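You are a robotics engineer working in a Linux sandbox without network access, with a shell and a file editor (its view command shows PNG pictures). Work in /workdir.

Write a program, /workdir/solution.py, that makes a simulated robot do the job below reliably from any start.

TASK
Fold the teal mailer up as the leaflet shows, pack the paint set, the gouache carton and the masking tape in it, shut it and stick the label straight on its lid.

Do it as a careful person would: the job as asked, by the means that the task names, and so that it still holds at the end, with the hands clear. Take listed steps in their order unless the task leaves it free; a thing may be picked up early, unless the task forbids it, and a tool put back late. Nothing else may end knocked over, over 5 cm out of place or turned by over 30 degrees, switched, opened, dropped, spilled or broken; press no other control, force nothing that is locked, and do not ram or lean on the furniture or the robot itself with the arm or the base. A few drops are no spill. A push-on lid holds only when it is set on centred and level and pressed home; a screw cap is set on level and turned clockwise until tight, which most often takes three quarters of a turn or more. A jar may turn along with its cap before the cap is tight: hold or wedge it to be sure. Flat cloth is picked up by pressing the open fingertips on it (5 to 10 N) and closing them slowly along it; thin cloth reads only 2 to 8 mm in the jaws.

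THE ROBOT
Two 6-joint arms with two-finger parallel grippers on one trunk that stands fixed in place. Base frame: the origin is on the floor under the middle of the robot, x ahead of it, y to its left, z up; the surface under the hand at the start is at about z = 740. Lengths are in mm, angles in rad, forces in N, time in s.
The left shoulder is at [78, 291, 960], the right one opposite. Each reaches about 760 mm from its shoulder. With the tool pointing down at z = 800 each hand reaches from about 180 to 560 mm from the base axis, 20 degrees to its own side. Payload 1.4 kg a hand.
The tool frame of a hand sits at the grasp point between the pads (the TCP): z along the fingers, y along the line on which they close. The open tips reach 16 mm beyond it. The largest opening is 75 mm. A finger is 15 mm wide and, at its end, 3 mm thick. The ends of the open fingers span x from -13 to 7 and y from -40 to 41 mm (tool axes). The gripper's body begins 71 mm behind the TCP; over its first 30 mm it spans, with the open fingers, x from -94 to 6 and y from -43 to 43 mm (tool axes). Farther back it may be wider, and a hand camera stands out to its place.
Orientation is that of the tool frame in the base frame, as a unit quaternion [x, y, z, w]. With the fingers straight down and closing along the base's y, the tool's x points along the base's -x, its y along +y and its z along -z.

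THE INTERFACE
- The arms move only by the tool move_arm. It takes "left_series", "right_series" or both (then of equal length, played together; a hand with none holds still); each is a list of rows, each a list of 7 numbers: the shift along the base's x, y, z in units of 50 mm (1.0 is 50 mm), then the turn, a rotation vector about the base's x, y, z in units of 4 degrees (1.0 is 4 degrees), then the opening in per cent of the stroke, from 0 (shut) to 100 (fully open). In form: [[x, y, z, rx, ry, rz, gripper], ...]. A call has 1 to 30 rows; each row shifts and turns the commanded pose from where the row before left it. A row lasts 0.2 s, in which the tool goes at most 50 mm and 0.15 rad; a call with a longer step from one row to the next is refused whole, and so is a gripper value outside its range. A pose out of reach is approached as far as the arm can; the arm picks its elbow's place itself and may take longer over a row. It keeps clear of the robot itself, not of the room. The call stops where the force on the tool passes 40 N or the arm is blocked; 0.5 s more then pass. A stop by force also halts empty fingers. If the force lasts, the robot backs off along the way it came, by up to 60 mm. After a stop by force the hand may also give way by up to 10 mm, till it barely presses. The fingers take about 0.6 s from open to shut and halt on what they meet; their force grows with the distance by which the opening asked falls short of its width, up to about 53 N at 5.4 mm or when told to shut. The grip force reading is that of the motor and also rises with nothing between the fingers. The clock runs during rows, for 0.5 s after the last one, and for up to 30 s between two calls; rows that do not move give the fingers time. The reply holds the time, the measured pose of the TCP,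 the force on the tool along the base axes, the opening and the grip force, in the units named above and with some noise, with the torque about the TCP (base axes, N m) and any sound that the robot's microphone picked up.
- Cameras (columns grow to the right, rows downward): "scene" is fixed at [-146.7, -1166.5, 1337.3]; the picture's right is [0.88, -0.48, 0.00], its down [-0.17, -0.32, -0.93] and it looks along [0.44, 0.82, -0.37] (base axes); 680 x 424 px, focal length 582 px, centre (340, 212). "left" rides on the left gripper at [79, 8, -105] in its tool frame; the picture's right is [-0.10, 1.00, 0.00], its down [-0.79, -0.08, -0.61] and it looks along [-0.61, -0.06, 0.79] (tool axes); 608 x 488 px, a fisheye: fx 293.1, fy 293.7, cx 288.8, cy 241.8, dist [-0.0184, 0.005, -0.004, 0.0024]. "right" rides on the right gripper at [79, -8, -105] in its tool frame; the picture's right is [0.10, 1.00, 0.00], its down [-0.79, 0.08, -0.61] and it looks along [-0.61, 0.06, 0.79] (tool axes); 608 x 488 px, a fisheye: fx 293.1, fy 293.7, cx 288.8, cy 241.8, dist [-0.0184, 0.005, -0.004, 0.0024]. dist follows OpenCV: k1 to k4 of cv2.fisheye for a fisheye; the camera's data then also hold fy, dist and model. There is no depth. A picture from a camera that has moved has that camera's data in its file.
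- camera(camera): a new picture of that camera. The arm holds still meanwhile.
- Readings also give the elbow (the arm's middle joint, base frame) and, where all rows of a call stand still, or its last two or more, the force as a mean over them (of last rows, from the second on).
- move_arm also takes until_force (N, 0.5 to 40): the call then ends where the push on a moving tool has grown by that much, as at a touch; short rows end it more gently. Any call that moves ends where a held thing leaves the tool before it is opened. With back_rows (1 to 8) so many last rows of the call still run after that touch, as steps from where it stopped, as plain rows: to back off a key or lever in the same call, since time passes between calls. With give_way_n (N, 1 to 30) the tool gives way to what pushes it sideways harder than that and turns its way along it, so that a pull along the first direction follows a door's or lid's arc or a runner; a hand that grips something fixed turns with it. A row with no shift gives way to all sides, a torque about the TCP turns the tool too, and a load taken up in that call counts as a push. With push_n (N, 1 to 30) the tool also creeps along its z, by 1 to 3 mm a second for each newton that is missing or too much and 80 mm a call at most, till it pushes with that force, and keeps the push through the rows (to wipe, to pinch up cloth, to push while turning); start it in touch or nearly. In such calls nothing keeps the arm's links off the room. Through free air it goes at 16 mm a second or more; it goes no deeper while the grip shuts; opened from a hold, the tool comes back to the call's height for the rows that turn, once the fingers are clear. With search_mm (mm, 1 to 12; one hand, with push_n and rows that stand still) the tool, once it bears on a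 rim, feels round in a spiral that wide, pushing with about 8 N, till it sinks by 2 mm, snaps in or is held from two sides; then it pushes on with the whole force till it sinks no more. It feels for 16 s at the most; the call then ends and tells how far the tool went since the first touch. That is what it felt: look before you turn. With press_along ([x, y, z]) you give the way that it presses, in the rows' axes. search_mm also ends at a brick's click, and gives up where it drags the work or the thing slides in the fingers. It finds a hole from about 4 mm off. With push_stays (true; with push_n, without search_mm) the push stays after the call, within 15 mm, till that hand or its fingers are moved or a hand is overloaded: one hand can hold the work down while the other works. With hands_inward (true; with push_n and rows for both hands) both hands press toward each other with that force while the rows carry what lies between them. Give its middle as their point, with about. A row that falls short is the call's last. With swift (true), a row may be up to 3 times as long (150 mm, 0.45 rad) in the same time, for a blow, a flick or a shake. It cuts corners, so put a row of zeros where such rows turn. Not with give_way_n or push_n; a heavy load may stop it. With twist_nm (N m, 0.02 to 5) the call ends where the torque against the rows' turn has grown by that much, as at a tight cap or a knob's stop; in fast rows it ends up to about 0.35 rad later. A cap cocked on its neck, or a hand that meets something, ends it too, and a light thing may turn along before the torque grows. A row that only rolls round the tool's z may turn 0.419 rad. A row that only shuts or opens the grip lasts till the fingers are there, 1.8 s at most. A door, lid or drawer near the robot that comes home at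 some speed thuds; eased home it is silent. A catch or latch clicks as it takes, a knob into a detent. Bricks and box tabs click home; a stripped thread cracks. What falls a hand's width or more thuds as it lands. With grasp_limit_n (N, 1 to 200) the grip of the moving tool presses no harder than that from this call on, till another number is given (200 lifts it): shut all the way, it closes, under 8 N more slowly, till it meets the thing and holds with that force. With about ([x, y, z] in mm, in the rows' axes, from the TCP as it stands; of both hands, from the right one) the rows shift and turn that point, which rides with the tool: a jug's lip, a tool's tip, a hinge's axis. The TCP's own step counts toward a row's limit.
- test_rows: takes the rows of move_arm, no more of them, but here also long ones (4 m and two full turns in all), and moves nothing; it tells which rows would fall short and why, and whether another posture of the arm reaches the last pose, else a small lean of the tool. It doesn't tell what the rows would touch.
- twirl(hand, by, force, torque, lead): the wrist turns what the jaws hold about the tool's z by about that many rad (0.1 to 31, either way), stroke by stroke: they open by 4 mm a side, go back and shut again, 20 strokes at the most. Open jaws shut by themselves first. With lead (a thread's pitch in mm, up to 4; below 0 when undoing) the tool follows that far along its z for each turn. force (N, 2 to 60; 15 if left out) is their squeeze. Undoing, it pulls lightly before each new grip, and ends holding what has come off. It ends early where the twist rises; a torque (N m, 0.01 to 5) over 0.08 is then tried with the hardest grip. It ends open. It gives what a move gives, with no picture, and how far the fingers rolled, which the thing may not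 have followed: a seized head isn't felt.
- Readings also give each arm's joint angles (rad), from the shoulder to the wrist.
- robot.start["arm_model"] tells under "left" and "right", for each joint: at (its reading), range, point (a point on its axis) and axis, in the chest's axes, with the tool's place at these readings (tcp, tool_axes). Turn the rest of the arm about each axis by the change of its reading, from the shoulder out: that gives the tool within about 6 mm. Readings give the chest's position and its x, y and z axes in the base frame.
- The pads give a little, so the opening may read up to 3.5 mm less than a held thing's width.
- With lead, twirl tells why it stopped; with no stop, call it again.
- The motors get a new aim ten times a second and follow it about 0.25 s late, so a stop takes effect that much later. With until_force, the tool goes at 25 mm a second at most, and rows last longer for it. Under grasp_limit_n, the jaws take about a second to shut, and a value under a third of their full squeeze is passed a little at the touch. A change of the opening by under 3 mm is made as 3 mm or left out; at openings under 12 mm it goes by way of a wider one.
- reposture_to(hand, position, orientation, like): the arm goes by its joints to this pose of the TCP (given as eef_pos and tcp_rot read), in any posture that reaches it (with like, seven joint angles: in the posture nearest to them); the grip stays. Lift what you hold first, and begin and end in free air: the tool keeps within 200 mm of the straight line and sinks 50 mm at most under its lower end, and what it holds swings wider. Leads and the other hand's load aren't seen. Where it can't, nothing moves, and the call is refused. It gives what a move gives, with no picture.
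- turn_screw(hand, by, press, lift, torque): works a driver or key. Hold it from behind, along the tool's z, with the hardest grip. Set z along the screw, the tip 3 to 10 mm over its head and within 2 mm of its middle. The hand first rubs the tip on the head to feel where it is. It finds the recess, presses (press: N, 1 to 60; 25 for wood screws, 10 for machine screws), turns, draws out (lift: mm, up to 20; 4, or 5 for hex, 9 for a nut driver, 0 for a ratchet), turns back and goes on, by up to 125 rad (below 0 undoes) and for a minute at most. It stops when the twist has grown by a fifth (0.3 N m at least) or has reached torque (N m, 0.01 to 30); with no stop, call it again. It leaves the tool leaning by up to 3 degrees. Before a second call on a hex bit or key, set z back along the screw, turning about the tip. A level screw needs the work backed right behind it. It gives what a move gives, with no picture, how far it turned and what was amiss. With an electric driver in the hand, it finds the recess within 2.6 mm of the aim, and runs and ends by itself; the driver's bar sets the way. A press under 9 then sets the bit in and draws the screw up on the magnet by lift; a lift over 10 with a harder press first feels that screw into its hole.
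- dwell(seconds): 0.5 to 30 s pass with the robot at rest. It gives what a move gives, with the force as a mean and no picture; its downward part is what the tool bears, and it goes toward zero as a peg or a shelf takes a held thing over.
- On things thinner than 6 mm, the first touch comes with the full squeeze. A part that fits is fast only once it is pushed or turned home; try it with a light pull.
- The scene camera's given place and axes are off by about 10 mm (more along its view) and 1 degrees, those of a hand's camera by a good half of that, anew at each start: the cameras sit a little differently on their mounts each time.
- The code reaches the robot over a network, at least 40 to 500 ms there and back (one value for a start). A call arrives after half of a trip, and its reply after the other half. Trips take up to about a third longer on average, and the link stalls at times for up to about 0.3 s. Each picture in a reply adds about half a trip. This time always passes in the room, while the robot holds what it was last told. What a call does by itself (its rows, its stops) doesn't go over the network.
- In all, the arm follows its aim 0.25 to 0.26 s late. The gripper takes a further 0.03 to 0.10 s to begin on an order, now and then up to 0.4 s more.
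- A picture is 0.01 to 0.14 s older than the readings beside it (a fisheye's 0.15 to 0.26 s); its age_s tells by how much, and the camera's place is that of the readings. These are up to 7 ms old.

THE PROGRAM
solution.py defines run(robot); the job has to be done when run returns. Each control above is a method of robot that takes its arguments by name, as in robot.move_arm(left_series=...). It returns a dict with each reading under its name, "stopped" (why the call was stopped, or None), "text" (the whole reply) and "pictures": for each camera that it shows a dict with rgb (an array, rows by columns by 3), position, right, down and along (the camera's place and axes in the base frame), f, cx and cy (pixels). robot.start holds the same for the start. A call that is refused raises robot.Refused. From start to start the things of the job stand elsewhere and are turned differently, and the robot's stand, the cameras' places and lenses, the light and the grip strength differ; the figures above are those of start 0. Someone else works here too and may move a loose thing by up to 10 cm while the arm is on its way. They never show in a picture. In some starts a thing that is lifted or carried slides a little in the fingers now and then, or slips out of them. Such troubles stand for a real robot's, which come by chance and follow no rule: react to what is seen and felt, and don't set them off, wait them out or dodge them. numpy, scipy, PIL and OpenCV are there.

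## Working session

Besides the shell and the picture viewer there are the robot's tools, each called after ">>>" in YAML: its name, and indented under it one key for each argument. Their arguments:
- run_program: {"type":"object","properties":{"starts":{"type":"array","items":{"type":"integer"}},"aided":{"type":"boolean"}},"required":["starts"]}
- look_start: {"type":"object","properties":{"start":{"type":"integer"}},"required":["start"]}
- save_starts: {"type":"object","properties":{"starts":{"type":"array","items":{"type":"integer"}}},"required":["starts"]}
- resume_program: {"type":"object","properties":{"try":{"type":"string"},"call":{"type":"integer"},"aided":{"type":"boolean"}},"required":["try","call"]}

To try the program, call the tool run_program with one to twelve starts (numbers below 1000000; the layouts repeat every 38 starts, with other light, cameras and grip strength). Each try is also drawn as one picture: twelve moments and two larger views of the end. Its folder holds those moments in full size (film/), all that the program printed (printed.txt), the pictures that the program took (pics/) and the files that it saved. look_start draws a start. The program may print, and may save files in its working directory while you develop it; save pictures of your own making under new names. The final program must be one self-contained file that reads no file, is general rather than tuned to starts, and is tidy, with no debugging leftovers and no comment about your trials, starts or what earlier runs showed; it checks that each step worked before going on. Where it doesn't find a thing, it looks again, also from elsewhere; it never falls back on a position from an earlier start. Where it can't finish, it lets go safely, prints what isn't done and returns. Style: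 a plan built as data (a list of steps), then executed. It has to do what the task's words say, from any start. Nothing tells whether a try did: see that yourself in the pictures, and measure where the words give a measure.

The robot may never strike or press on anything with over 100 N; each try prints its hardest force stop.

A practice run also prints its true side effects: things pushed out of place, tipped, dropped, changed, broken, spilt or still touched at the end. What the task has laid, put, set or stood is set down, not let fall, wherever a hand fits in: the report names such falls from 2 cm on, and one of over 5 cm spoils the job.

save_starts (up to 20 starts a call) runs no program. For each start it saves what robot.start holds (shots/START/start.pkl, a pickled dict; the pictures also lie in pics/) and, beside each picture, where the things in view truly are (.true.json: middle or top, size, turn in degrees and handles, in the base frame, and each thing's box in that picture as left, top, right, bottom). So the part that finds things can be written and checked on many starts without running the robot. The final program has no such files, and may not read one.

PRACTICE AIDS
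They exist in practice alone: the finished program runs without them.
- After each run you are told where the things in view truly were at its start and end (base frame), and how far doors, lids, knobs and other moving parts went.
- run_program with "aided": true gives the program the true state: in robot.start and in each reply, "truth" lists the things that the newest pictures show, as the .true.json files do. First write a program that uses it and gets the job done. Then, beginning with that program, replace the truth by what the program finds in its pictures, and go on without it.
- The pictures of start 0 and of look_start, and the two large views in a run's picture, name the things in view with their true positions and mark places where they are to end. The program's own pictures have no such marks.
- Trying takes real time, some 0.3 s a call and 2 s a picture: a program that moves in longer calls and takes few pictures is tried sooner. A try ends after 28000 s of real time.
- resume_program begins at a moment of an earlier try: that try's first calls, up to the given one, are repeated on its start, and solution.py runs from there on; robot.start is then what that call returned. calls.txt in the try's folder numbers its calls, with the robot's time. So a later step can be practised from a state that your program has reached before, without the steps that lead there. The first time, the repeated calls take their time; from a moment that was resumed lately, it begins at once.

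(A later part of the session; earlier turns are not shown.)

```bash
cd /workdir/v3; cat c2.py; sed -n 100,165p c1.py
```

```text
# ---------------------------------------------------------------- the arms

JOINTS = [0, 1, 3, 4, 5, 6]                                     # the readings that belong to real joints
STIFFNESS = np.array([80, 80, 80, 10, 10, 10]) * 1000.0         # of the motors, N mm a radian
FLEX = np.array([0.14, 0.14, 0.14, 0.07, 0.07, 0.02])           # unread give, as a share of the motors' give
STICTION = np.radians([0.14, 0.33, 0.27, 0.25, 0.24, 0.16])     # how far a moving joint trails its command
TIP = np.array([-2.0, 0.0, 15.0])                               # the middle of the shut fingertips, tool axes
OPEN = 75.0


class Arm:
    """One arm: its fitted kinematics, its latest readings and what it was last told."""

    def __init__(self, start, name):
        self.name, self.side = name, 1 if name == 'left' else -1
        model = start['arm_model'][name]
        chest = pose(start['chest position'], np.array(start['chest axes']).T)
        self.rest = np.array(model['at'])[JOINTS]
        self.limits = np.array(model['range'])[JOINTS].T
        self.points = apply(chest, model['point'])[JOINTS]
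        self.axes = np.array([unit(chest[:3, :3] @ model['axis'][j]) for j in JOINTS])
        self.tool = chest @ pose(model['tcp'], Rotation.from_matrix(np.array(model['tool_axes']).T).as_matrix())
        self.read(start)
        self.given_mount = inv(self.reading) @ Picture(start['pictures'][name]).pose
        self.trim, self.lead = np.zeros(6), np.zeros(6)
        self.point, self.grip, self.holding, self.adrift = TIP, min(self.width, OPEN), False, False
        self.forget_commands()
        self.adopt(np.zeros(18))

    def read(self, reply):
        axes = Rotation.from_quat(reply[self.name + '_tcp_rot']).as_matrix()
        self.reading = pose(reply[self.name + '_eef_pos'], axes)
        self.q = np.array(reply[self.name + '_joint angles'])[JOINTS]
        self.width = reply[self.name + '_grip_width']

    def forget_commands(self):
        self.sent, self.target = self.reading, self.q
        self.push, self.bend = ZERO, np.zeros(6)

    def adopt(self, fit):
        """Takes on joint offsets (6), a shift and a turn of the whole arm (6) and of its camera (6)."""
        self.fit, self.offsets = fit, np.radians(fit[:6])
        self.stand = shifted(about(self.points[0], from_rotvec(np.radians(fit[9:12]))), fit[6:9])
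        self.mount = nudged(self.given_mount, fit[12:])
        self.least_elbow = 0.24 + math.sqrt(abs(fit[6]) + 2) / 8       # the fit does not hold for a straighter arm

    def nominal(self, q):
        """The tool pose, joint points and joint axes that the controller reckons with."""
        T, points, axes = np.eye(4), [], []
        for point, axis, angle in zip(self.points, self.axes, q - self.rest):
            points.append(apply(T, point))
            axes.append(T[:3, :3] @ axis)
            T = T @ about(point, from_rotvec(axis * angle))
        return T @ self.tool, np.array(points), np.array(axes)

    def actual(self, q):
        """The real tool pose at these readings, with the offsets and the sag, and its Jacobian."""
        T, points, axes = self.nominal(q)
        places = np.array([points[1:3].mean(0), points[2:4].mean(0), points[4], apply(T, [-35, 0, -110])])
        weights = np.array([12, 12, 4.4, 11]) * (np.array([1, 2, 3, 5]) >= np.arange(6)[:, None])
        moments = np.cross(weights @ places - weights.sum(1)[:, None] * points, -Z)
        T, points, axes = self.nominal(q + self.offsets + (moments * axes).sum(1) * FLEX / STIFFNESS)
        return self.stand @ T, np.r_[np.cross(axes, T[:3, 3] - points).T, axes.T]

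    def solve(self, T, q):
        """Joint angles near q that bring the real tool to T, and the distance left; the turn yields before the place."""
        low, high = self.limits[0] + 0.03, self.limits[1] - 0.03
        low[2], scale = self.least_elbow, np.repeat([1, 40], 3)
        for _ in range(50):
            now, J = self.actual(q)
            error, J = np.concatenate(difference(T, now)) * scale, J * scale[:, None]
            if norm(error) < 0.02:
                break
            for _ in range(2):
                step = np.linalg.solve(J.T @ J + 25 * np.eye(6), J.T @ error)
                J = J * ~((q <= low) & (step < 0) | (q >= high) & (step > 0))
            if np.abs(step).max() < 1e-4:
                break
            q = np.clip(q + step * min(1, 0.4 / np.abs(step).max()), low, high)
        return q, norm(error)

    def leeway(self, *poses):
        """How far the joints stay from their limits at these poses; below zero if one is out of reach."""
        return min(-left / 30 if left > 0.3 else min(*(q - self.limits[0]), *(self.limits[1] - q), q[2] - self.least_elbow)
                   for q, left in (self.solve(T, self.rest) for T in poses))

    def loaded(self):
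        """The joint readings with the give that the present load adds to them unread."""
        return self.q + FLEX * (self.q - self.target - self.bend)

    def now(self):
        return self.actual(self.loaded())[0]

    def goal(self):
        return self.actual(self.target)[0]

    def point_jacobian(self, q):
        T, J = self.actual(q)
        return J[:3] + np.cross(J[3:].T, T[:3, :3] @ self.point).T

    def give(self):
        """The compliance at the working point, mm a newton, in base axes."""
        J = self.point_jacobian(self.target)
        return J * (1 + FLEX) / STIFFNESS @ J.T

    def command(self, q, push):
        """The pose to ask for so that the joints end at q while the working point pushes with this force."""
        bend = self.point_jacobian(q).T @ push * (1 + FLEX) / STIFFNESS
        self.lead = np.clip(self.lead + (q + bend - self.target - self.bend) / 0.002, -1, 1)
        self.target, self.bend, self.push = q, bend, push
        return self.nominal(np.clip(q + bend + self.trim + STICTION * self.lead, self.limits[0] + 0.01, self.limits[1] - 0.01))[0]

    def postures(self, way):
        """A way's stops with joint angles in place of the poses."""
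        q, found, self.history = self.target, [], []
        for T, push, grip in way:
            q, left = self.solve(T, q)
            if left > 15:
                raise Trouble(f'the {self.name} hand cannot reach {T[:3, 3].round()}')
            found.append((q, push, grip))
        return found

    def row(self, q, push, grip):
        """One row of move_arm toward these joint angles."""
        self.history.append((self.sent, self.target, self.bend, self.push))
        (d, w), self.grip = difference(self.command(q, push), self.sent), grip
        if norm(d) < 0.1 and norm(w) < 1e-3:
            d = w = ZERO
        d, w = capped(d, 49.5), capped(w, 0.148)
        self.sent = pose(self.sent[:3, 3] + d, from_rotvec(w) @ self.sent[:3, :3])
        return [float(v) for v in (*d / 50, *np.degrees(w) / 4, 100 * self.grip / OPEN)]

    def fall_short(self, row, distance):
        """Takes in that a call has ended this far short of one of its rows; gives how much of the way is left."""
        wanted, aimed = self.goal(), [state[0] for state in self.history[1:]] + [self.sent]
        before, self.target, self.bend, self.push = self.history[row - 1]
        length = norm(difference(aimed[row - 1], before)[0])
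        self.sent, self.adrift = blend(aimed[row - 1], before, min(1, distance / (length + 0.01))), True
        return norm(difference(wanted, self.goal())[0])


def rows_needed(A, f, B, g, step):
    """How many rows take a tool from pose A and push f to B and g; it slows down where it comes into touch."""
    d, w = difference(B, A)
    most = (min(step, 3.5), 0.13, 1) if g.any() and not f.any() else (step, min(0.13, step / 120), 3)
    return max(1, math.ceil(max(norm(v) / m for v, m in zip((d, w, g - f), most)) - 0.01))


class Rig:
    """Both arms and their cameras."""

    def __init__(self, robot):
        self.robot, self.clicks = robot, 0
        self.left, self.right = self.arms = [Arm(robot.start, name) for name in ('left', 'right')]

    def listen(self, reply):
        """Counts the clicks that a reply tells of, and passes it on."""
        self.clicks += reply['text'].count('click')
        return reply

    def move(self, ways, step=30, rest=0, **options):
        """Plays ways {arm: [(pose, push, opening), ...]} together, step mm a row, then stands for some rows."""
        stops = {arm: [(arm.goal(), arm.push, arm.grip)] + way for arm, way in ways.items()}
        dense = {arm: [] for arm in ways}
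        for k in range(1, max(map(len, stops.values()))):
            legs = {arm: (way[min(k, len(way)) - 1], way[min(k, len(way) - 1)]) for arm, way in stops.items()}
            n = max(rows_needed(*first[:2], *last[:2], step) for first, last in legs.values())
            for arm, ((A, f, u), (B, g, v)) in legs.items():
                dense[arm] += [(blend(A, B, t), f + (g - f) * t, u + (v - u) * t) for t in np.arange(1, n + 1) / n]
        self.play({arm: way + way[-1:] * rest for arm, way in dense.items()}, options)

    def play(self, ways, options):
        """Sends ways with one stop a row. A panel that springs out of open jaws halts both arms; they go on from there."""
        while any(ways.values()):
            standing = {arm: [(arm.goal(), arm.push, arm.grip)] for arm in self.arms}
            postures = {arm: arm.postures(way[:30]) for arm, way in ways.items()}
            halt = self.send({arm.name + '_series': [arm.row(*stop) for stop in way] for arm, way in postures.items()}, options)
            if halt:
                self.move({**standing, **{arm: [way[halt - 1]] for arm, way in ways.items()}}, step=10)
            ways = {arm: way[halt or 30:] for arm, way in ways.items()}

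    def send(self, rows, options):
        """Plays rows; gives the number of the row in which a harmless halt came, if one did."""
        reply = self.listen(self.robot.move_arm(**rows, **options))
        stopped = reply['stopped']
        for arm in self.arms:
            before = arm.reading
            arm.read(reply)
            if stopped:
                arm.forget_commands()
                arm.sent, arm.adrift = arm.reading if arm.name + '_series' in rows else before, True
        halt = re.search(r'row (\d+) \((\w+) hand\): the held thing left', stopped or '')
        if halt and not getattr(self, halt[2]).holding:
            return int(halt[1])
        if stopped:
            raise Trouble(stopped)
        short = re.search(r'(\w+) hand out of reach\D*(\d+)(?:.*?short by ([\d.]+) mm)?', reply['text'])
        if short and max(arm.fall_short(int(short[2]), float(short[3] or 0) * (arm.name == short[1]))
                         for arm in self.arms if arm.name + '_series' in rows) > 12:
            raise Trouble(f'the {short[1]} arm is held back by the robot itself')

    def travel(self, arm, poses):
        """Takes a free hand straight through these poses, turning it as its joints allow."""
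        way, q = [], arm.target
        for T in poses:
            goal = arm.solve(T, arm.rest)[0]
            start = arm.actual(q)[0]
            d, w = difference(arm.actual(goal)[0], start)
            n = math.ceil(max(norm(d) / 36, norm(w) / 0.11, np.abs(goal - q).max() / 0.15, 0.1))
            for t in np.arange(1, n + 1) / n:
                between = q + (goal - q) * t
                straight = pose(start[:3, 3] + d * t, arm.actual(between)[0][:3, :3])
                way.append((arm.actual(arm.solve(straight, between)[0])[0], ZERO, arm.grip))
            q = goal
        self.move({arm: way}, step=42, rest=1)
        if arm.adrift:
            self.anchor(arm)

    def cross(self, arm, end, over=0):
        """Takes a free hand up to a height over the table, across, and down to a pose."""
        z = max(arm.goal()[2, 3], end[2, 3], TABLE + over)
        self.travel(arm, [shifted(T, Z * (z - T[2, 3])) for T in (arm.goal(), end)] + [end])

    def anchor(self, arm):
        """After a stop the commanded pose is only roughly known; this sets it outright."""
        with suppress(self.robot.Refused):
            arm.read(self.listen(self.robot.reposture_to(
                hand=arm.name, position=arm.sent[:3, 3].tolist(), like=np.insert(arm.q, 2, 0).tolist(),
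                orientation=Rotation.from_matrix(arm.sent[:3, :3]).as_quat().tolist())))
            arm.adrift = False

    def look(self, arm):
        picture = Picture(self.listen(self.robot.camera(camera=arm.name))['pictures'][arm.name])
        picture.pose = arm.now() @ arm.mount
        return picture


class Hand:
    """An arm that works in the frame of a thing; with mirror -1 that frame's x is read the other way round."""

    def __init__(self, rig, arm, thing, mirror=1):
        self.rig, self.arm, self.thing = rig, arm, thing
        self.flip, self.flip_tool = np.diag([mirror, 1.0, 1.0]), np.diag([1.0, mirror, 1.0])
        self.work_with(TIP)

    def work_with(self, point):
        """Makes this point of the tool the one that places and pushes refer to."""
        self.point, self.arm.point = np.array(point, float), self.flip_tool @ point

    def axes(self):
        return self.thing.frame[:3, :3] @ self.flip

    def pose(self, p, R):
        return pose(self.thing.frame[:3, 3] + self.axes() @ (p - R @ self.point), self.axes() @ R @ self.flip_tool)

    def local(self, T):
        """The working point and the tool axes of a tool pose."""
        R = self.axes().T @ T[:3, :3] @ self.flip_tool
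        return self.axes().T @ (T[:3, 3] - self.thing.frame[:3, 3]) + R @ self.point, R

    def tip(self):
        return self.local(self.arm.now())[0]

    def goal(self):
        return self.local(self.arm.goal())

    def way(self, *stops):
        """Stops are (place, tool axes), followed by a push and an opening where these are wanted."""
        def stop(p, R, push=ZERO, grip=self.arm.grip):
            return self.pose(np.array(p, float), R), self.axes() @ push, grip

        return {self.arm: [stop(*s) for s in stops]}

    def move(self, *stops, step=20, rest=0, grip=None, **options):
        if grip is not None:
            self.arm.grip = grip
        self.rig.move(self.way(*stops), step, rest, **options)

    def push(self, force, rest=1, **options):
        self.move((*self.goal(), np.array(force, float)), rest=rest, **options)

    def wait(self, seconds):
        self.push(self.axes().T @ self.arm.push, rest=round(seconds * 5))

    def go(self, p, R, over=0, back=30, grip=None):
        """Rises to a height, crosses over, and comes in along the fingers."""
        if grip is not None:
            self.arm.grip = grip
        self.rig.cross(self.arm, self.pose(p - R[:, 2] * back, R), over)
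        if back:
            self.move((p, R), step=12, rest=1)

    def withdraw(self, distance):
        """Eases off and backs out along the fingers."""
        p, R = self.goal()
        self.move((p, R), (p - R[:, 2] * distance, R), step=15)

    def press(self, p, R, force, over=100):
        """Sets the shut fingertips on a point from above and presses on it."""
        p = np.array(p, float)
        self.work_with(TIP)
        self.go(p + Z * 11, R, over, grip=0)
        self.move((p, R, -Z), (p, R, np.array(force, float)), step=10, rest=1)

    def pinch(self, p, R, opening, widths, over=0, back=45):
        """Shuts the jaws on a wall of the mailer, whose thickness has to lie between two widths."""
        p = np.array(p, float)
        self.work_with(TIP)
        self.go(p, R, over, back, opening)
        self.move((p, R), grip=0, rest=5, grasp_limit_n=200)
        if not widths[0] <= self.arm.width <= widths[1]:
            raise Trouble(f'the {self.arm.name} jaws shut to {self.arm.width:.1f} mm')

    def let_go(self, opening, distance):
        self.move(self.goal(), step=8)
        self.move(self.goal(), grip=opening, rest=3)
        self.withdraw(distance)

    def shove(self, end):
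        """Slides the thing in the jaws over the table."""
        (p, R), start, way = self.goal(), self.thing.frame, []
        for t in np.linspace(0, 1, 5):
            self.thing.frame = blend(start, end, t)
            way += self.way((p, R, -Z))[self.arm]
        self.rig.move({self.arm: way}, step=12, rest=2)

    def stroke(self, stops, force, most, strut=0, grab=0.4):
        """Pushes a panel through stops (place, normal, way up the panel, tool axes), as hard as it takes.

        A share of that push, at most grab, may go toward the crease.
        With a strut force the pad bears on the panel's cut edge instead; gives whether it stayed there.
        """
        forces = np.array([force, 0.0])
        for k, (p, *ways, R) in enumerate(stops + stops[-1:] * 4):
            self.move((p, R, (forces - [0, strut]) @ ways), step=(8 if norm(p - self.goal()[0]) < 18 else 12) - 6 * (strut > 0))
            lag, ways = np.array(ways) @ (p - self.tip()), np.array(ways) @ self.axes().T
            if strut and lag[1] > max(2 * strut, 14):
                return False
            if k >= len(stops) - 1 and (lag[0] < 1.5 or forces[0] == most):
                break
            forces += np.clip(0.8 * np.linalg.solve(ways @ self.arm.give() @ ways.T, lag), -2, 3)
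            forces[0] = np.clip(forces[0], 0, most)
            forces[1] = np.clip(forces[1], -grab * forces[0], 0.4 * forces[0]) * (not strut)
        return True

def difference(A, B):
    """The shift and the rotation vector that take B to A."""
    return A[:3, 3] - B[:3, 3], to_rotvec(A[:3, :3] @ B[:3, :3].T)


def agree(A, B, mm, degrees):
    d, w = difference(A, B)
    return norm(d) < mm and norm(w) < math.radians(degrees)


def blend(A, B, t):
    d, w = difference(B, A)
    return pose(A[:3, 3] + d * t, from_rotvec(w * t) @ A[:3, :3])


def aim(toward, tilt, camera):
    """Tool axes: fingers down with the hand camera on one bearing, then tilted to point toward another."""
    x = bearing(camera)
    return turn(np.cross(bearing(toward), Z), tilt) @ np.c_[x, np.cross(-Z, x), -Z]


def lean(inward, forward):
    """Tool axes with the camera toward -y, pointing toward -x and toward +y by these angles."""
    return turn(Y, inward) @ aim(90, forward, 270)


class Picture:
    """A hand camera's picture, with its fisheye lens and its pose."""

    def __init__(self, data):
        self.rgb = data['rgb']
        self.focal = np.array([data['f'], data['fy']])
        self.centre = np.array([data['cx'], data['cy']])
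        self.fisheye = np.array(data['dist'])
        axes = np.c_[data['right'], data['down'], data['along']]
        self.pose = pose(data['position'], Rotation.from_matrix(axes).as_matrix())

    def stretch(self, angle):
        return np.polyval(np.r_[self.fisheye[::-1], 1], np.minimum(angle ** 2, 2.5))

    def project(self, points, T=None):
        T = self.pose if T is None else T
        p = (np.asarray(points, float) - T[:3, 3]) @ T[:3, :3]
        r = norm(p[..., :2], axis=-1, keepdims=True) + 1e-9
        angle = np.arctan2(r, p[..., 2:])
        return p[..., :2] / r * angle * self.stretch(angle) * self.focal + self.centre

    def rays(self, pixels, T=None):
        x = (np.asarray(pixels, float) - self.centre) / self.focal
        angle = r = norm(x, axis=-1, keepdims=True) + 1e-9
        for _ in range(5):
            angle = r / self.stretch(angle)
        return np.concatenate([x / r * np.sin(angle), np.cos(angle)], -1) @ (self.pose if T is None else T)[:3, :3].T

    def on_level(self, pixels, z):
        """Where the rays through these pixels meet the height z."""
        rays = self.rays(pixels)
        return self.pose[:3, 3] + rays * (z - self.pose[2, 3]) / rays[..., 2:]

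    def sample(self, pixels):
        """Colours at a two-dimensional array of pixels; black outside the picture."""
        uv = np.asarray(pixels, np.float32)
        return cv2.remap(self.rgb.astype(np.float32), uv[..., 0], uv[..., 1], cv2.INTER_LINEAR)
```

>>> run_program:
  starts: [1162,1163,1164]
  aided: true

```text
start 1162: the program ran to its end; ended at 1182 s after 568 calls; force stops 0; side effects: none; picture: runs/158_start1162/film.png
truly, at the start (base frame, mm): teal mailer middle [516.0, -16.0, 741.0], turned 158.0 degrees; paint set middle [307.0, 214.0, 750.0], turned -177.0 degrees; teal mailer inside top [515.0, -20.0, 743.0], turned 158.0 degrees; gouache carton middle [508.0, 197.0, 751.0], turned 101.0 degrees; masking tape middle [439.0, 384.0, 749.0], turned -137.0 degrees; label middle [424.0, -365.0, 815.0], turned -128.0 degrees; teal mailer right back ear middle [379.0, -51.0, 741.0], turned to 0.0 degrees (shut 90.0, open 0.0); teal mailer right lid wing middle [360.0, -134.0, 741.0], turned to 0.0 degrees (shut 90.0, open 0.0); teal mailer right wall top middle [375.0, 40.0, 741.0], turned to 0.0 degrees (shut 90.0, open 0.0); teal mailer right inner wall middle [347.0, 51.0, 741.0], turned to 0.0 degrees (shut 90.0, open 0.0); teal mailer right outer wall middle [404.0, 29.0, 741.0], turned to -0.0 degrees (shut 90.0, open 0.0); teal mailer back wall middle [485.0, -94.0, 741.0], turned to -0.0 degrees (shut 90.0, open 0.0); teal mailer lid middle [455.0, -171.0, 741.0], turned to -0.0 degrees (shut 90.0, open 0.0); teal mailer right front ear middle [440.0, 103.0, 741.0], turned to -0.0 degrees (shut 90.0, open 0.0); teal mailer tuck flap middle [426.0, -244.0, 741.0], turned to -0.0 degrees (shut 90.0, open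 0.0); teal mailer front wall middle [547.0, 62.0, 741.0], turned to 0.0 degrees (shut 90.0, open 0.0)
truly, at the end (base frame, mm): label middle [399.0, 5.0, 796.0], turned -85.0 degrees; label feeder middle [463.0, -396.0, 777.0], turned -128.0 degrees; teal mailer left wall top middle [393.0, 93.0, 797.0], turned to 82.6 degrees (shut 90.0, open 0.0); teal mailer right wall top middle [408.0, -86.0, 797.0], turned to 81.7 degrees (shut 90.0, open 0.0); teal mailer left outer wall middle [393.0, 97.0, 769.0], turned to 89.5 degrees (shut 90.0, open 0.0); teal mailer left inner wall middle [393.0, 90.0, 770.0], turned to 96.5 degrees (shut 90.0, open 0.0); teal mailer left lid wing middle [394.0, 86.0, 774.0], turned to 88.9 degrees (shut 90.0, open 0.0); teal mailer right outer wall middle [409.0, -90.0, 769.0], turned to 89.5 degrees (shut 90.0, open 0.0); teal mailer right inner wall middle [408.0, -83.0, 770.0], turned to 97.5 degrees (shut 90.0, open 0.0); teal mailer right lid wing middle [408.0, -79.0, 774.0], turned to 88.9 degrees (shut 90.0, open 0.0); teal mailer front wall middle [344.0, -1.0, 769.0], turned to 89.3 degrees (shut 90.0, open 0.0); teal mailer tuck flap middle [347.0, -1.0, 768.0], turned to 88.5 degrees (shut 90.0, open 0.0); teal mailer lid middle [401.0, 4.0, 794.0], turned to 91.1 degrees (shut 90.0, open 0.0); sienna watercolour pan middle [343.0, -658.0, 752.0], turned -91.0 degrees; lime watercolour pan middle [407.0, -657.0, 752.0], turned -84.0 degrees; teal mailer back wall middle [457.0, 8.0, 769.0], turned to 91.2 degrees (shut 90.0, open 0.0)
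truly, parts that move: teal mailer right back ear turns from 90 (shut) to 0 (open) degrees: 0 at the start, -4.1 to 160.6 on the way, 89.5 at the end; teal mailer right lid wing turns from 90 (shut) to 0 (open) degrees: 0 at the start, 0 to 160.4 on the way, 88.9 at the end; teal mailer right wall top turns from 90 (shut) to 0 (open) degrees: 0 at the start, -0.6 to 99 on the way, 81.7 at the end; teal mailer right inner wall turns from 90 (shut) to 0 (open) degrees: 0 at the start, -0.4 to 109.8 on the way, 97.5 at the end; teal mailer right outer wall turns from 90 (shut) to 0 (open) degrees: -0 at the start, -1.4 to 90.5 on the way, 89.5 at the end; teal mailer back wall turns from 90 (shut) to 0 (open) degrees: -0 at the start, -0 to 136.6 on the way, 91.2 at the end; teal mailer lid turns from 90 (shut) to 0 (open) degrees: -0 at the start, -62.5 to 91.3 on the way, 91.1 at the end; teal mailer right front ear turns from 90 (shut) to 0 (open) degrees: -0 at the start, -78.9 to 172 on the way, 89.5 at the end
0@0 1@41 2@54x2 3@78x2 raise the front wall: the pad slid off the edge
4@114x2 6@173 7@211 8@224 9@243 10@262 12@310 14@347 15@359 16@382 17@405 18@433 20@452 22@467 24@482 25@520 END 568 t1182 BEr=90 Wr=89 Tr=82 Ir=98 Or=90 ba=91 li=91 FEr=90 fl=88 fr=89 BEl=90 Wl=89 FEl=90 Ol=90 Tl=83 Il=96 @=(401,4,741,-85,0) paint=-32,-12,0,z13,t0 gouac=-3,39,0,z14,t0 maski=37,-10,42,z12,t0 label=-1,-2,0,z56,t2

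start 1163: the program ran to its end; ended at 1090 s after 529 calls; force stops 0; side effects: none; picture: runs/158_start1163/film.png
truly, at the start (base frame, mm): teal mailer middle [432.0, 58.0, 741.0], turned -115.0 degrees; paint set middle [267.0, 387.0, 750.0], turned -119.0 degrees; teal mailer inside top [436.0, 56.0, 743.0], turned -115.0 degrees; gouache carton middle [494.0, 457.0, 751.0], turned -95.0 degrees; masking tape middle [313.0, 245.0, 749.0], turned 104.0 degrees; label middle [358.0, -336.0, 815.0], turned -67.0 degrees; teal mailer right front ear middle [309.0, -11.0, 741.0], turned to -0.0 degrees (shut 90.0, open 0.0); teal mailer right wall top middle [368.0, -79.0, 741.0], turned to 0.0 degrees (shut 90.0, open 0.0); teal mailer right inner wall middle [355.0, -107.0, 741.0], turned to 0.0 degrees (shut 90.0, open 0.0); teal mailer right outer wall middle [381.0, -52.0, 741.0], turned to -0.0 degrees (shut 90.0, open 0.0); teal mailer front wall middle [356.0, 94.0, 741.0], turned to 0.0 degrees (shut 90.0, open 0.0); teal mailer right back ear middle [459.0, -81.0, 741.0], turned to 0.0 degrees (shut 90.0, open 0.0); teal mailer left front ear middle [406.0, 197.0, 741.0], turned to -0.0 degrees (shut 90.0, open 0.0); teal mailer back wall middle [508.0, 22.0, 741.0], turned to -0.0 degrees (shut 90.0, open 0.0); teal mailer left inner wall middle [509.0, 223.0, 741.0], turned to 0.0 degrees (shut 90.0, open 0.0); teal mailer left wall top middle [497.0, 196.0, 741.0], turned to 0.0 degrees (shut 90.0, open 0.0)
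truly, at the end (base frame, mm): label middle [404.0, -6.0, 796.0], turned -86.0 degrees; label feeder middle [404.0, -317.0, 777.0], turned -67.0 degrees; teal mailer left wall top middle [395.0, 82.0, 797.0], turned to 82.5 degrees (shut 90.0, open 0.0); teal mailer right wall top middle [408.0, -98.0, 797.0], turned to 80.9 degrees (shut 90.0, open 0.0); teal mailer left outer wall middle [394.0, 85.0, 769.0], turned to 89.5 degrees (shut 90.0, open 0.0); teal mailer right outer wall middle [409.0, -101.0, 769.0], turned to 89.6 degrees (shut 90.0, open 0.0); teal mailer left inner wall middle [395.0, 78.0, 770.0], turned to 96.7 degrees (shut 90.0, open 0.0); teal mailer left lid wing middle [395.0, 74.0, 774.0], turned to 88.9 degrees (shut 90.0, open 0.0); teal mailer right inner wall middle [408.0, -94.0, 771.0], turned to 98.3 degrees (shut 90.0, open 0.0); sienna watercolour pan middle [343.0, -608.0, 752.0], turned -91.0 degrees; lime watercolour pan middle [407.0, -607.0, 752.0], turned -84.0 degrees; teal mailer front wall middle [345.0, -12.0, 769.0], turned to 89.3 degrees (shut 90.0, open 0.0); teal mailer tuck flap middle [348.0, -12.0, 768.0], turned to 88.7 degrees (shut 90.0, open 0.0); rose watercolour pan middle [343.0, -653.0, 752.0], turned -90.0 degrees; teal mailer lid middle [402.0, -8.0, 794.0], turned to 91.2 degrees (shut 90.0, open 0.0); grey watercolour pan middle [407.0, -655.0, 752.0], turned -93.0 degrees
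truly, parts that move: teal mailer right front ear turns from 90 (shut) to 0 (open) degrees: -0 at the start, -77.7 to 172 on the way, 89.5 at the end; teal mailer right wall top turns from 90 (shut) to 0 (open) degrees: 0 at the start, 0 to 98.7 on the way, 80.9 at the end; teal mailer right inner wall turns from 90 (shut) to 0 (open) degrees: 0 at the start, 0 to 109.6 on the way, 98.3 at the end; teal mailer right outer wall turns from 90 (shut) to 0 (open) degrees: -0 at the start, -0.8 to 90.5 on the way, 89.6 at the end; teal mailer front wall turns from 90 (shut) to 0 (open) degrees: 0 at the start, 0 to 160.9 on the way, 89.3 at the end; teal mailer right back ear turns from 90 (shut) to 0 (open) degrees: 0 at the start, -13.7 to 159.2 on the way, 89.5 at the end; teal mailer left front ear turns from 90 (shut) to 0 (open) degrees: -0 at the start, -77.7 to 172 on the way, 89.5 at the end; teal mailer back wall turns from 90 (shut) to 0 (open) degrees: -0 at the start, -0 to 141.3 on the way, 91.1 at the end
0@0 1@41 2@54 3@66x2 4@99 6@134 7@173 8@186 9@205 10@224 12@277 14@309 15@321 16@344 17@367 18@395 20@414 22@429 24@444 25@483 END 529 t1090 FEr=90 Tr=81 Ir=98 Or=90 fr=89 BEr=90 FEl=90 ba=91 Il=97 Tl=82 Ol=90 BEl=90 li=91 Wr=89 Wl=89 fl=89 @=(402,-8,741,-86,0) paint=-27,-11,-1,z13,t0 gouac=4,40,1,z14,t0 maski=45,-10,89,z12,t0 label=-2,2,0,z56,t2

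start 1164: the program ran to its end; ended at 1373 s after 605 calls; force stops 0; side effects: none; picture: runs/158_start1164/film.png
truly, at the start (base frame, mm): teal mailer middle [461.0, 18.0, 741.0], turned 97.0 degrees; paint set middle [315.0, 156.0, 750.0], turned 77.0 degrees; teal mailer inside top [457.0, 17.0, 743.0], turned 97.0 degrees; gouache carton middle [438.0, 312.0, 751.0], turned 157.0 degrees; masking tape middle [278.0, 317.0, 749.0], turned -117.0 degrees; label middle [439.0, -332.0, 815.0], turned -77.0 degrees; teal mailer left lid wing middle [308.0, -105.0, 741.0], turned to 0.0 degrees (shut 90.0, open 0.0); teal mailer lid middle [296.0, -4.0, 741.0], turned to -0.0 degrees (shut 90.0, open 0.0); teal mailer tuck flap middle [218.0, -14.0, 741.0], turned to -0.0 degrees (shut 90.0, open 0.0); teal mailer right lid wing middle [281.0, 97.0, 741.0], turned to 0.0 degrees (shut 90.0, open 0.0); teal mailer right back ear middle [364.0, 121.0, 741.0], turned to 0.0 degrees (shut 90.0, open 0.0); teal mailer back wall middle [377.0, 7.0, 741.0], turned to -0.0 degrees (shut 90.0, open 0.0); teal mailer left back ear middle [394.0, -107.0, 741.0], turned to 0.0 degrees (shut 90.0, open 0.0); teal mailer right inner wall middle [437.0, 198.0, 741.0], turned to 0.0 degrees (shut 90.0, open 0.0); teal mailer right wall top middle [441.0, 168.0, 741.0], turned to 0.0 degrees (shut 90.0, open 0.0); teal mailer right outer wall middle [445.0, 138.0, 741.0], turned to -0.0 degrees (shut 90.0, open 0.0)
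truly, at the end (base frame, mm): label middle [405.0, 3.0, 796.0], turned -82.0 degrees; label feeder middle [487.0, -321.0, 777.0], turned -77.0 degrees; teal mailer left wall top middle [394.0, 93.0, 797.0], turned to 82.0 degrees (shut 90.0, open 0.0); teal mailer left outer wall middle [394.0, 96.0, 769.0], turned to 89.5 degrees (shut 90.0, open 0.0); teal mailer left inner wall middle [395.0, 89.0, 770.0], turned to 97.2 degrees (shut 90.0, open 0.0); teal mailer left lid wing middle [396.0, 85.0, 774.0], turned to 88.9 degrees (shut 90.0, open 0.0); teal mailer right wall top middle [421.0, -85.0, 797.0], turned to 81.4 degrees (shut 90.0, open 0.0); teal mailer right outer wall middle [422.0, -89.0, 769.0], turned to 89.6 degrees (shut 90.0, open 0.0); teal mailer right inner wall middle [421.0, -82.0, 771.0], turned to 97.8 degrees (shut 90.0, open 0.0); teal mailer right lid wing middle [420.0, -78.0, 774.0], turned to 88.9 degrees (shut 90.0, open 0.0); sienna watercolour pan middle [343.0, -608.0, 752.0], turned -91.0 degrees; lime watercolour pan middle [407.0, -607.0, 752.0], turned -84.0 degrees; teal mailer lid middle [408.0, 4.0, 794.0], turned to 91.1 degrees (shut 90.0, open 0.0); rose watercolour pan middle [343.0, -653.0, 752.0], turned -90.0 degrees; teal mailer front wall middle [352.0, -5.0, 769.0], turned to 89.3 degrees (shut 90.0, open 0.0); teal mailer tuck flap middle [355.0, -4.0, 768.0], turned to 88.9 degrees (shut 90.0, open 0.0)
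truly, parts that move: teal mailer left lid wing turns from 90 (shut) to 0 (open) degrees: 0 at the start, 0 to 162.1 on the way, 88.9 at the end; teal mailer lid turns from 90 (shut) to 0 (open) degrees: -0 at the start, -65.2 to 91.3 on the way, 91.1 at the end; teal mailer tuck flap turns from 90 (shut) to 0 (open) degrees: -0 at the start, -1.5 to 149.2 on the way, 88.9 at the end; teal mailer right lid wing turns from 90 (shut) to 0 (open) degrees: 0 at the start, 0 to 157.7 on the way, 88.9 at the end; teal mailer right back ear turns from 90 (shut) to 0 (open) degrees: 0 at the start, -3 to 159.3 on the way, 89.5 at the end; teal mailer back wall turns from 90 (shut) to 0 (open) degrees: -0 at the start, -0.1 to 136 on the way, 91.1 at the end; teal mailer left back ear turns from 90 (shut) to 0 (open) degrees: 0 at the start, -3 to 167.9 on the way, 89.5 at the end; teal mailer right inner wall turns from 90 (shut) to 0 (open) degrees: 0 at the start, -0.1 to 110.2 on the way, 97.8 at the end
0@0 1@41 set the goods out of the way: stopped in row 11 (left hand): the held thing left the tool; the commanded pose is now the measured one
2@54x3 3@97x2 4@126 raise the back wall: the pad slid off the edge
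6@161x2 7@218 8@231 9@250 10@269 11@324 12@334 14@365 15@377 16@400 17@423 18@451 pack the paint set: stopped in row 11 (left hand): the held thing left the tool; the commanded pose is now the measured one
20@470x2 22@505 24@520 25@558 END 605 t1373 Wl=89 li=91 fl=89 Wr=89 BEr=90 ba=91 BEl=90 Ir=98 Tr=81 Or=90 fr=89 FEr=90 Ol=90 Tl=82 FEl=90 Il=97 @=(408,4,741,-81,0) paint=-33,-11,-1,z13,t0 gouac=-2,40,0,z14,t0 maski=38,-11,6,z12,t0 label=1,-3,-1,z56,t2
```

```bash
cd /workdir/v3; cat e2.py | sed -n 150,531p
```

```text
    for arm, ((T, _, _),) in ways((start, 16, 40, 0)).items():
        arm.point, arm.grip = TIP, 0
        rig.cross(arm, T, 110)
    rig.move(ways((start, 16, 10, 0), (start, 16, 0, 0)), step=10, rest=1)
    rig.move(ways((start, 0, 0, 3.5)), step=6, rest=1)
    drags = np.array([2.5, 2.5])
    for frame in frames + [end] * 3:
        ahead = np.array([capped(lag / 10, 1) for lag in lags(frame)])
        if frame is end and norm(ahead, axis=1).max() < 0.5:
            break
        rig.move(ways((frame, 0, 0, 3.5), pulls=(ahead - 0.2 * Z) * drags[:, None]), step=12)
        more = [lag @ way / (way @ arm.give() @ way + 1) for arm, lag, way in zip(rig.arms, lags(frame), ahead)]
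        drags = np.clip(drags + np.clip(more, -2, 2), 0, 8)
    end = shifted(end, -lags(end).mean(0))
    rig.move(ways((end, 0, 0, 0), (end, 16, 4, 0), (end, 16, 50, 0)), step=15)
    job.mailer.frame = end


def arc(crease, out, angle, r):
    """A point r from a crease on the outer face of a panel at this angle, the face's normal and the way up the panel."""
    up = bearing(out) * cos(angle) + Z * sin(angle)
    normal = Z * cos(angle) - bearing(out) * sin(angle)
    return np.r_[crease, BOARD / 2] + up * r - normal * BOARD / 2, normal, up


def pad(R, out, opening):
    """The end of the pad of the finger that lies toward a bearing."""
    return TIP + Y * np.sign(R[:, 1] @ bearing(out)) * opening / 2


def prise(hand, crease, out, width, R, push, top):
    """Presses a pad against a flat panel's cut edge and takes it up by friction, so that a gap stays under it."""
    edge, _, n = arc(crease, out, 0, width)
    hand.work_with(pad(R, out, 45))
    hand.go(edge + n * 10 + Z * 10, R, 60, grip=45)
    hand.move((edge + n * 9, R, -4 * Z), (edge, R, -3 * n - 4 * Z), (edge, R, -push * n - 3 * Z), step=4, rest=1)
    hand.work_with(hand.point + R.T @ (edge - hand.tip()))
    stayed = hand.stroke([(*arc(crease, out, top * k / 5, width), R) for k in range(1, 6)], 110 / width, push / 2, push)
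    p = hand.tip()
    hand.move((p, R), (p + n * 25 + Z * 2, R), (p + n * 50 - Z * 15 * (width > 100), R))
    if not stayed:
        raise Trouble('the pad slid off the edge')


def front_stands(job, least=74):
    """Looks whether the front wall is upright; half raised, it is seen edge on and passes for one that is folded over."""
    job.sight(job.rig.right, 'front', *FRONT_EARS)
    return least < job.mailer.angles['front'] < 104


def raise_front(job):
    """The left hand holds the base down; the right one gets under the front wall and folds it far over."""
    (hand, holder), angles, crease = job.hands(1), job.mailer.angles, (-26, -56.5)
    way = [(15, 49), (30, 47), (45, 44), (65, 43), (82, 43), (97, 44), (110, 44), (122, 44), (134, 44), (145, 44), (155, 44), (163, 45)]

    def axes(angle):
        return aim(90, np.interp(angle, [90, 150], [28, 45]), 180)

    holder.press((-26, 18, BOARD), aim(270, 50, 180), (0, -5, -25))
    if angles['front'] < 8:
        prise(hand, crease, 270, 54.5, aim(90, 9, 180), 12, 27)
    R = axes(0)
    hand.work_with(pad(R, 270, 29))
    if 74 < angles['front'] < 104:
        way = way[3:]
        hand.go(arc(crease, 270, 55, 44)[0], R, 90, grip=29)
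    else:
        hand.go(np.array([-26, -121, 12]), R, 30, back=0, grip=29)
        hand.move(([-26, -121, 2], R, -3 * Z), ([-26, -107, 2], R, 5 * Y - 2 * Z), step=4, rest=1)
    hand.stroke([(*arc(crease, 270, angle, r), axes(angle)) for angle, r in way], 3, 18, grab=0.2)
    hand.move(*[(arc(crease, 270, angle, 44)[0], axes(angle)) for angle in (150, 120, 95, 75)], ([-26, -100, 80], R), step=12)
    holder.withdraw(60)
    job.park(holder.arm)
    angles.update(dict.fromkeys(FRONT_EARS, -40), front=87)


def back_stands(job):
    job.sight(job.rig.right, *LID, 'front')
    return job.mailer.angles['back'] > 70


def raise_back(job):
    """The right hand holds the base down; the left one lifts flap, lid and back wall, and folds the wall far over."""
    (holder, hand), angles, crease = job.hands(1), job.mailer.angles, (0, 56.5)

    def axes(angle):
        return aim(270, np.interp(angle, [55, 120], [72, 45]), 180)

    holder.press((0, -21, BOARD), turn(X, 11) @ aim(0, 12, 180), (0, 2, -20))
    if angles['back'] < 24:
        R = aim(270, 35, 180)
        if spot('flap', angles, 46, 0)[0][2] < 12:
            prise(hand, (0, 95), 90, 172.5, aim(270, 14, 180), 8.5, 34)
        hand.work_with(pad(R, 90, 40))
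        hand.go(np.array([0, 280, 10]), R, 60, grip=40)
        hand.move(([0, 280, 5], R), ([0, 250, 5], R), step=5, rest=1)
        if hand.tip()[1] > 264:
            raise Trouble('the finger does not get under the flap')
        hand.move(*[(p, R, n) for p, n, _ in (arc(crease, 90, angle, r) for angle, r in (
            (5, 192), (15, 190), (30, 188), (45, 186), (60, 186), (75, 186), (88, 186)))], step=25, rest=5)
        hand.move(*[(arc(crease, 90, angle, r)[0], R) for angle, r in ((65, 190), (45, 195), (42, 250))], step=25)
    hand.work_with(TIP)
    hand.go(np.array([0, 290, 70]), axes(50), back=0, grip=0)
    hand.move(([0, 140, 28], axes(50)), (arc(crease, 90, 45, 46)[0], axes(50)), step=15)
    hand.stroke([(*arc(crease, 90, angle, 47), axes(angle)) for angle in (60, 75, 90, 105, 115, 125, 133, 140)], 3, 14)
    hand.wait(6)
    hand.move(*[(arc(crease, 90, angle, 44)[0], axes(angle)) for angle in (140, 120, 90, 65)],
              ([0, 150, 50], axes(55)), ([0, 260, 70], axes(55)), step=12)
    holder.withdraw(110)
    job.park(hand.arm)
    angles.update(back=77, lid=-14, flap=0)


def hold_front(job, hand, over=110):
    """Pinches the front wall with the hand that comes from -x."""
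    hand.pinch((-35, -58, 32), turn(X, 3) @ aim(0, 25, 180), 36, (0.8, 4.5), over)
    job.mailer.angles['front'] = 87


def leave_front(job, hand):
    p, R = hand.goal()
    hand.move((p, R), step=8)
    hand.move((p, R), grip=36, rest=3)
    hand.move((p + [-25, 0, 60], R), (p + [-110, 0, 70], R))
    job.stand_by(hand.arm)


def turn_to_face(job):
    """Turns the mailer by its front wall till that wall faces the robot."""
    _, hand = job.hands(1)
    job.park(job.rig.right)
    hold_front(job, hand, 260)
    hand.shove(job.stations['facing'])
    leave_front(job, hand)


def ears_in(job, side):
    ears = [('front ear', side), ('back ear', side)]
    job.sight(job.hands(side)[0].arm, *LID, 'front', *ears)
    return all(job.mailer.angles[ear] > 78 for ear in ears)


def fold_ear(job, hand, side, wall):
    angles, name, end = job.mailer.angles, wall + ' ear', 1 if wall == 'back' else -1
    first = min(angles[name, side], 50)

    def at(angle, force=0):
        p, n, _ = spot((name, 1), {**angles, (name, 1): angle}, 36, end * 84)
        if wall == 'back':
            R = lean(np.interp(angle, [30, 160], [45, 25]), np.interp(angle, [60, 140], [30, 42]))
        else:
            R = lean(25, np.interp(angle, [-50, 40, 100, 155], [-2, 18, 18, 0]))
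        return p - n * np.interp(angle - first, [0, 60], [14, 6]), R, n * force

    p, R, _ = at(first - 20)
    hand.work_with(TIP)
    hand.go(p + ([40, 0, 0] if wall == 'back' else [0, -12, 0]), R, 110, back=0, grip=0)
    hand.move((p, R), *[at(angle, np.interp(angle, [0, 170], [1, 3])) for angle in np.linspace(first, 172, 8)],
              step=10, rest=12 if wall == 'back' else 2)
    p, R, _ = at(135)
    hand.move(at(172), at(135), (p + [10, 0, 45], R), step=12)
    angles[name, side] = 90


def fold_ears(job, side):
    """The far hand holds the front wall upright; the near one strokes both ears of its side in."""
    hand, holder = job.hands(side)
    hold_front(job, holder)
    holder.push(-15 * Z)
    job.sight(hand.arm, *LID)
    for wall in 'front', 'back':
        if job.mailer.angles[wall + ' ear', side] <= 78:
            fold_ear(job, hand, side, wall)
    job.stand_by(hand.arm)
    leave_front(job, holder)


def side_wall(side):
    return [(name, side) for name in ('outer', 'top', 'inner')]


def wall_rolled(job, side):
    job.sight(job.hands(side)[0].arm, *LID, ('outer', side))
    return job.mailer.angles['outer', side] > 82


def hold_back_ear(job, hand, watcher):
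    """Pins the mailer with the fingertips on its base and a back ear between them.

    A side wall rolls over only while the back wall is just short of upright. So the ear is first pulled down to its stop,
    and then gripped anew at such a height that the fingertips land a little before the ear would.
    """
    angles = job.mailer.angles

    def pulling(angle, force=0):
        p = spot(('back ear', 1), {'back': angle, ('back ear', 1): 90}, 31, 71.5)[0]
        return p * [0, 1, 1] + 90 * X, lean(0, np.interp(angle, [60, 90], [15, 32])), -force * Z

    def wall():
        job.sight(watcher.arm, *LID)
        return angles['back']

    p, R, _ = pulling(angles['back'])
    hand.work_with(TIP)
    hand.go(p + 4 * X, R, 110, back=50, grip=46)
    hand.move((p, R), grip=0, rest=7, grasp_limit_n=10)
    hand.move(pulling(angles['back'], 1), pulling((angles['back'] + 90) / 2, 5), pulling(90, 14), step=4, rest=1)
    hand.push(-4 * Z)
    wanted, seat, R = np.clip(wall() - 4.5, 85.5, 88.5), np.array([90, 25, 6.0]), lean(0, 19)
    for _ in range(4):
        hand.push(-3 * Z)
        hand.push(-3 * Z, grip=14, rest=3)
        hand.move((seat, R, -4 * Z), step=4, rest=2)
        short, seat[2] = wanted - wall(), hand.tip()[2]
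        aimed = height = seat[2] + 0.55 * max(short, 0)
        for _ in range(4):
            hand.move(([*seat[:2], aimed], R), rest=1)
            if hand.tip()[2] > height - 0.8:
                break
            aimed += 0.6 * (height - hand.tip()[2])
        hand.push(ZERO, grip=0, rest=4, grasp_limit_n=200)
        if not 0.8 < hand.arm.width < 5:
            raise Trouble('the back ear is not in the jaws')
        hand.move((seat, turn(X, short) @ R, -22 * Z), step=4, rest=1)
        if abs(wall() - wanted) < 3:
            break


def hold_side(hand, p=(90, -5, 28), R=lean(0, 25), force=12):
    """Pinches a finished side wall and presses it down."""
    hand.pinch(p, R, 38, (6.5, 13), back=50)
    hand.push(-force * Z)


def scoop_up(hand, holder):
    """The far hand tips the mailer, so that the near one gets under the flat side panel and raises it."""
    def scoop(outer, top, inner, tilt, force):
        edge, n, _ = spot(('inner', 1), dict(zip(side_wall(1), (outer, top, inner))), 53, -5)
        slope = max(outer + top + inner, 99 - tilt)
        along = np.array([cos(slope), 0, sin(slope)])
        return edge - 20 * along - 3 * np.cross(along, Y), lean(tilt, 25), n * force

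    (p, R), hold, tipped, steep = holder.goal(), holder.arm.push, about(-93 * X, turn(Y, -5)), lean(29, 25)
    holder.move((apply(tipped, p), tipped[:3, :3] @ R, -5 * Z), step=8, rest=2)
    hand.go(np.array([222, -5, 16]), steep, 110, back=20, grip=0)
    hand.move(([222, -5, 11], steep), ([196, -5, 10], lean(42, 25)), step=5, rest=1)
    hand.rig.move({**holder.way((p, R, hold + X)), **hand.way(scoop(10, 6, 4, 42, 0.7))}, step=6, rest=2)
    hand.move(*[scoop(*stop) for stop in (
        (22, 11, 6, 44, 1.2), (38, 15, 8, 46, 1.5), (55, 18, 8, 46, 1.5), (72, 20, 8, 44, 2), (88, 22, 9, 42, 2))], step=7, rest=2)


def fork(x, z, opening, tilt, inward, down):
    """A stop with the jaws astride a side wall and the inner fingertip at x and z."""
    middle = np.array([x, -5, z]) + opening / 2 * np.array([cos(tilt), 0, -sin(tilt)])
    return middle, lean(tilt, 28), -inward * X - down * Z, opening


def draw_down(hand):
    """Squeezes a rolled wall just so hard that its tabs stand over their slots, and draws it down till they click."""
    R = lean(0, 23)
    for squeeze in 24, 32, 20:
        hand.move(([90, -5, 17], R), step=4)
        hand.move(([90, -5, 17], R), grip=0, rest=7, grasp_limit_n=squeeze)
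        hand.move(([90, -5, 9], R, -24 * Z), rest=4)
        hand.move(([90, -5, 11], R), rest=2)
        if hand.rig.clicks:
            break
        hand.move(([90, -5, 11], R), grip=16, rest=3)
    hand.let_go(34, 70)


def roll_wall(job, side):
    """One finger backs the outer wall while the other rolls the inner wall over; then they draw it down till it clicks."""
    (hand, holder), angles = job.hands(side), job.mailer.angles
    anchor, _ = job.hands(-side)
    if angles['outer', -side] > 80:
        hold_side(anchor)
        job.sight(hand.arm, *LID)
    else:
        job.sight(anchor.arm, *LID)
        hold_back_ear(job, anchor, hand)
    hand.work_with(TIP)
    scoop_up(hand, holder)
    job.rig.clicks = 0
    for stop in ((70, 80, 45, 36, 2, 1), (58, 68, 53, 32, 2.5, 2), (52, 58, 48, 24, 3, 3), (53, 45, 43, 14, 3, 4),
                 (57, 33, 38, 6, 3, 4), (63, 22, 32, 2, 3, 4), (68, 13, 30, 0, 2, 3)):
        hand.move(fork(*stop), step=5, rest=1)
        if hand.tip()[2] > hand.goal()[0][2] + 25:
            hand.move(fork(70, 85, 45, 36, 0, 0), fork(150, 110, 45, 36, 0, 0), step=10)
            raise Trouble('the inner wall does not roll over')
    angles.update(zip(side_wall(side), (90, 82, 98)), back=89, front=89)
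    angles['front ear', side] = angles['back ear', side] = 90
    draw_down(hand)
    job.stand_by(hand.arm)
    holder.let_go(34, 70)
    job.stand_by(holder.arm)


def latch_wall(job, side):
    hand, _ = job.hands(side)
    hand.go(np.array([89, -5, 17]), lean(0, 23), back=65, grip=38)
    draw_down(hand)


def move_tray(job):
    """Slides the tray by a side wall to where it is to be packed and shut."""
    hand, _ = job.hands(1)
    hold_side(hand, force=1)
    hand.shove(job.stations['closing'])
    hand.let_go(38, 60)


def on_flap(angles, lid, flap):
    """The pinch on the tuck flap, for the hand that comes from -x, with the lid and the flap at these angles."""
    p, n, _ = spot('flap', {**angles, 'lid': lid, 'flap': flap}, 18, -30)
    return p + n * BOARD / 2, turn(X, max(angles['back'] + lid + flap - 90, 0)) @ aim(0, 25, 180)


def hold_flap(job, hand, x):
    """Pinches the tuck flap from above, stands the lid nearly upright and draws the tray to a distance from the robot."""
    angles, station = job.mailer.angles, job.stations['closing']
    hand.pinch(*on_flap(angles, angles['lid'], angles['flap']), 60, (0.8, 4.5), 260, 50)
    angles.update(back=90, lid=-8, flap=8)
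    job.mailer.frame = on_table(x, station[1, 3], yaw_of(station))
    hand.move(on_flap(angles, -8, 8), step=8, rest=1)


def wing_in(job, side):
    job.sight(job.hands(side)[0].arm, 'lid', 'flap', ('wing', side))
    return job.mailer.angles['wing', side] > 82


def fold_wing(job, side):
    """The far hand holds the lid by its flap; the near one strokes the wing far over."""
    (hand, holder), angles = job.hands(side), job.mailer.angles

    def at(angle):
        p, n, up = spot(('wing', 1), {**angles, ('wing', 1): angle}, 35, 177.7)
        R = lean(np.interp(angle, [30, 160], [40, 28]), np.interp(angle, [20, 140], [15, 42]))
        return p - n * np.interp(angle, [0, 60, 130, 170], [10, 4, 4, 0]), n, up, R

    hold_flap(job, holder, 375)
    holder.push(-12 * spot('lid', angles, 50, 0)[2])
    job.sight(hand.arm, 'lid', 'flap')
    p, n, _, R = at(0)
    hand.work_with(TIP)
    hand.go(p - n * 12 + 40 * X, R, 150, back=0, grip=0)
    hand.move((p - n * 12, R))
    hand.stroke([at(angle) for angle in (10, 35, 60, 85, 110, 130, 150)], 2, 3)
    (p, _, _, R), (end, n, _, axes) = at(85), at(168)
    hand.move(*[(end, axes, 2.5 * n)] * 2, *[at(angle)[::3] for angle in (150, 120, 85)], (p + [50, -10, 20], R), step=12)
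    job.stand_by(hand.arm)
    holder.let_go(40, 60)
    job.stand_by(holder.arm)
    angles.update({('wing', side): 93, 'lid': -12, 'flap': 5})


def flap_folded(job):
    job.sight(job.rig.right, 'lid', 'flap')
    return job.mailer.angles['flap'] > 78


def fold_flap(job):
    """The left hand holds the tray; the right one lays the lid back and folds the flap far over."""
    (holder, hand), angles = job.hands(-1), job.mailer.angles
    hold_flap(job, hand, 400)
    job.sight(holder.arm, 'lid', 'flap')
    hold = np.array([90, -28, 40]), lean(1, 31)
    hold_side(holder, *hold, force=1)
    job.mailer.frame = shifted(job.mailer.frame, 13 * X)
    job.rig.move({**holder.way((*hold, -8 * Z)), **hand.way(on_flap(angles, -20, 45))}, step=8)
    for bends in (-40, 85), (-55, 115), (-65, 135), (-70, 150):
        hand.move(on_flap(angles, *bends), step=12)
    hand.wait(10)
    if hand.arm.width < 0.8:
        raise Trouble('the flap slipped out of the jaws')
    hand.move(on_flap(angles, -55, 115), on_flap(angles, -40, 90), step=12, rest=1)
    hand.let_go(40, 70)
    job.stand_by(hand.arm)
    holder.let_go(36, 50)
    job.stand_by(holder.arm)
    angles.update(lid=-37, flap=88)
```

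```bash
cd /workdir/runs; grep -H "passed its limit" 15[0-8]_*/printed.txt | sed 's/.*\(15[0-8]_start[0-9]*\).*\(raise[^:]*\|fold[^:]*\|pack[^:]*\|set the[^:]*\|click[^:]*\|lay the[^:]*\|stick[^:]*\|shut[^:]*\): stopped/\1 \2/' | cut -c1-150; grep -n reposture 157_start1163/calls.txt 157_start1164/calls.txt
```

```text
150_start15 raise the back wall in row 4 (right hand): the force on the tool passed its limit at 40 N (the readings are from after the stop); the comm
150_start48 raise and roll the right wall in row 3 (right hand): the force on the tool passed its limit at 40 N (the readings are from after the stop)
155_start11 raise and roll the right wall in row 1 (left hand): the force on the tool passed its limit at 40 N (the readings are from after the stop);
155_start50 raise and roll the right wall in row 27 (right hand): the force on the tool passed its limit at 43 N (the readings are from after the stop
156_start380 fold the left ears in in row 11 (left hand): the force on the tool passed its limit at 40 N (the readings are from after the stop); the c
156_start395 raise the back wall in row 4 (right hand): the force on the tool passed its limit at 40 N (the readings are from after the stop); the com
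157_start1163 raise and roll the left wall in row 23 (left hand): the force on the tool passed its limit at 54 N (the readings are from after the stop
157_start1164 raise and roll the right wall in row 28 (right hand): the force on the tool passed its limit at 61 N (the readings are from after the st
157_start1163/calls.txt:301:301 621.7 s reposture_to
157_start1163/calls.txt:306:306 629.5 s reposture_to
157_start1163/calls.txt:421:421 850.0 s reposture_to
157_start1163/calls.txt:426:426 855.8 s reposture_to
157_start1164/calls.txt:300:300 694.7 s reposture_to
157_start1164/calls.txt:305:305 703.8 s reposture_to
```

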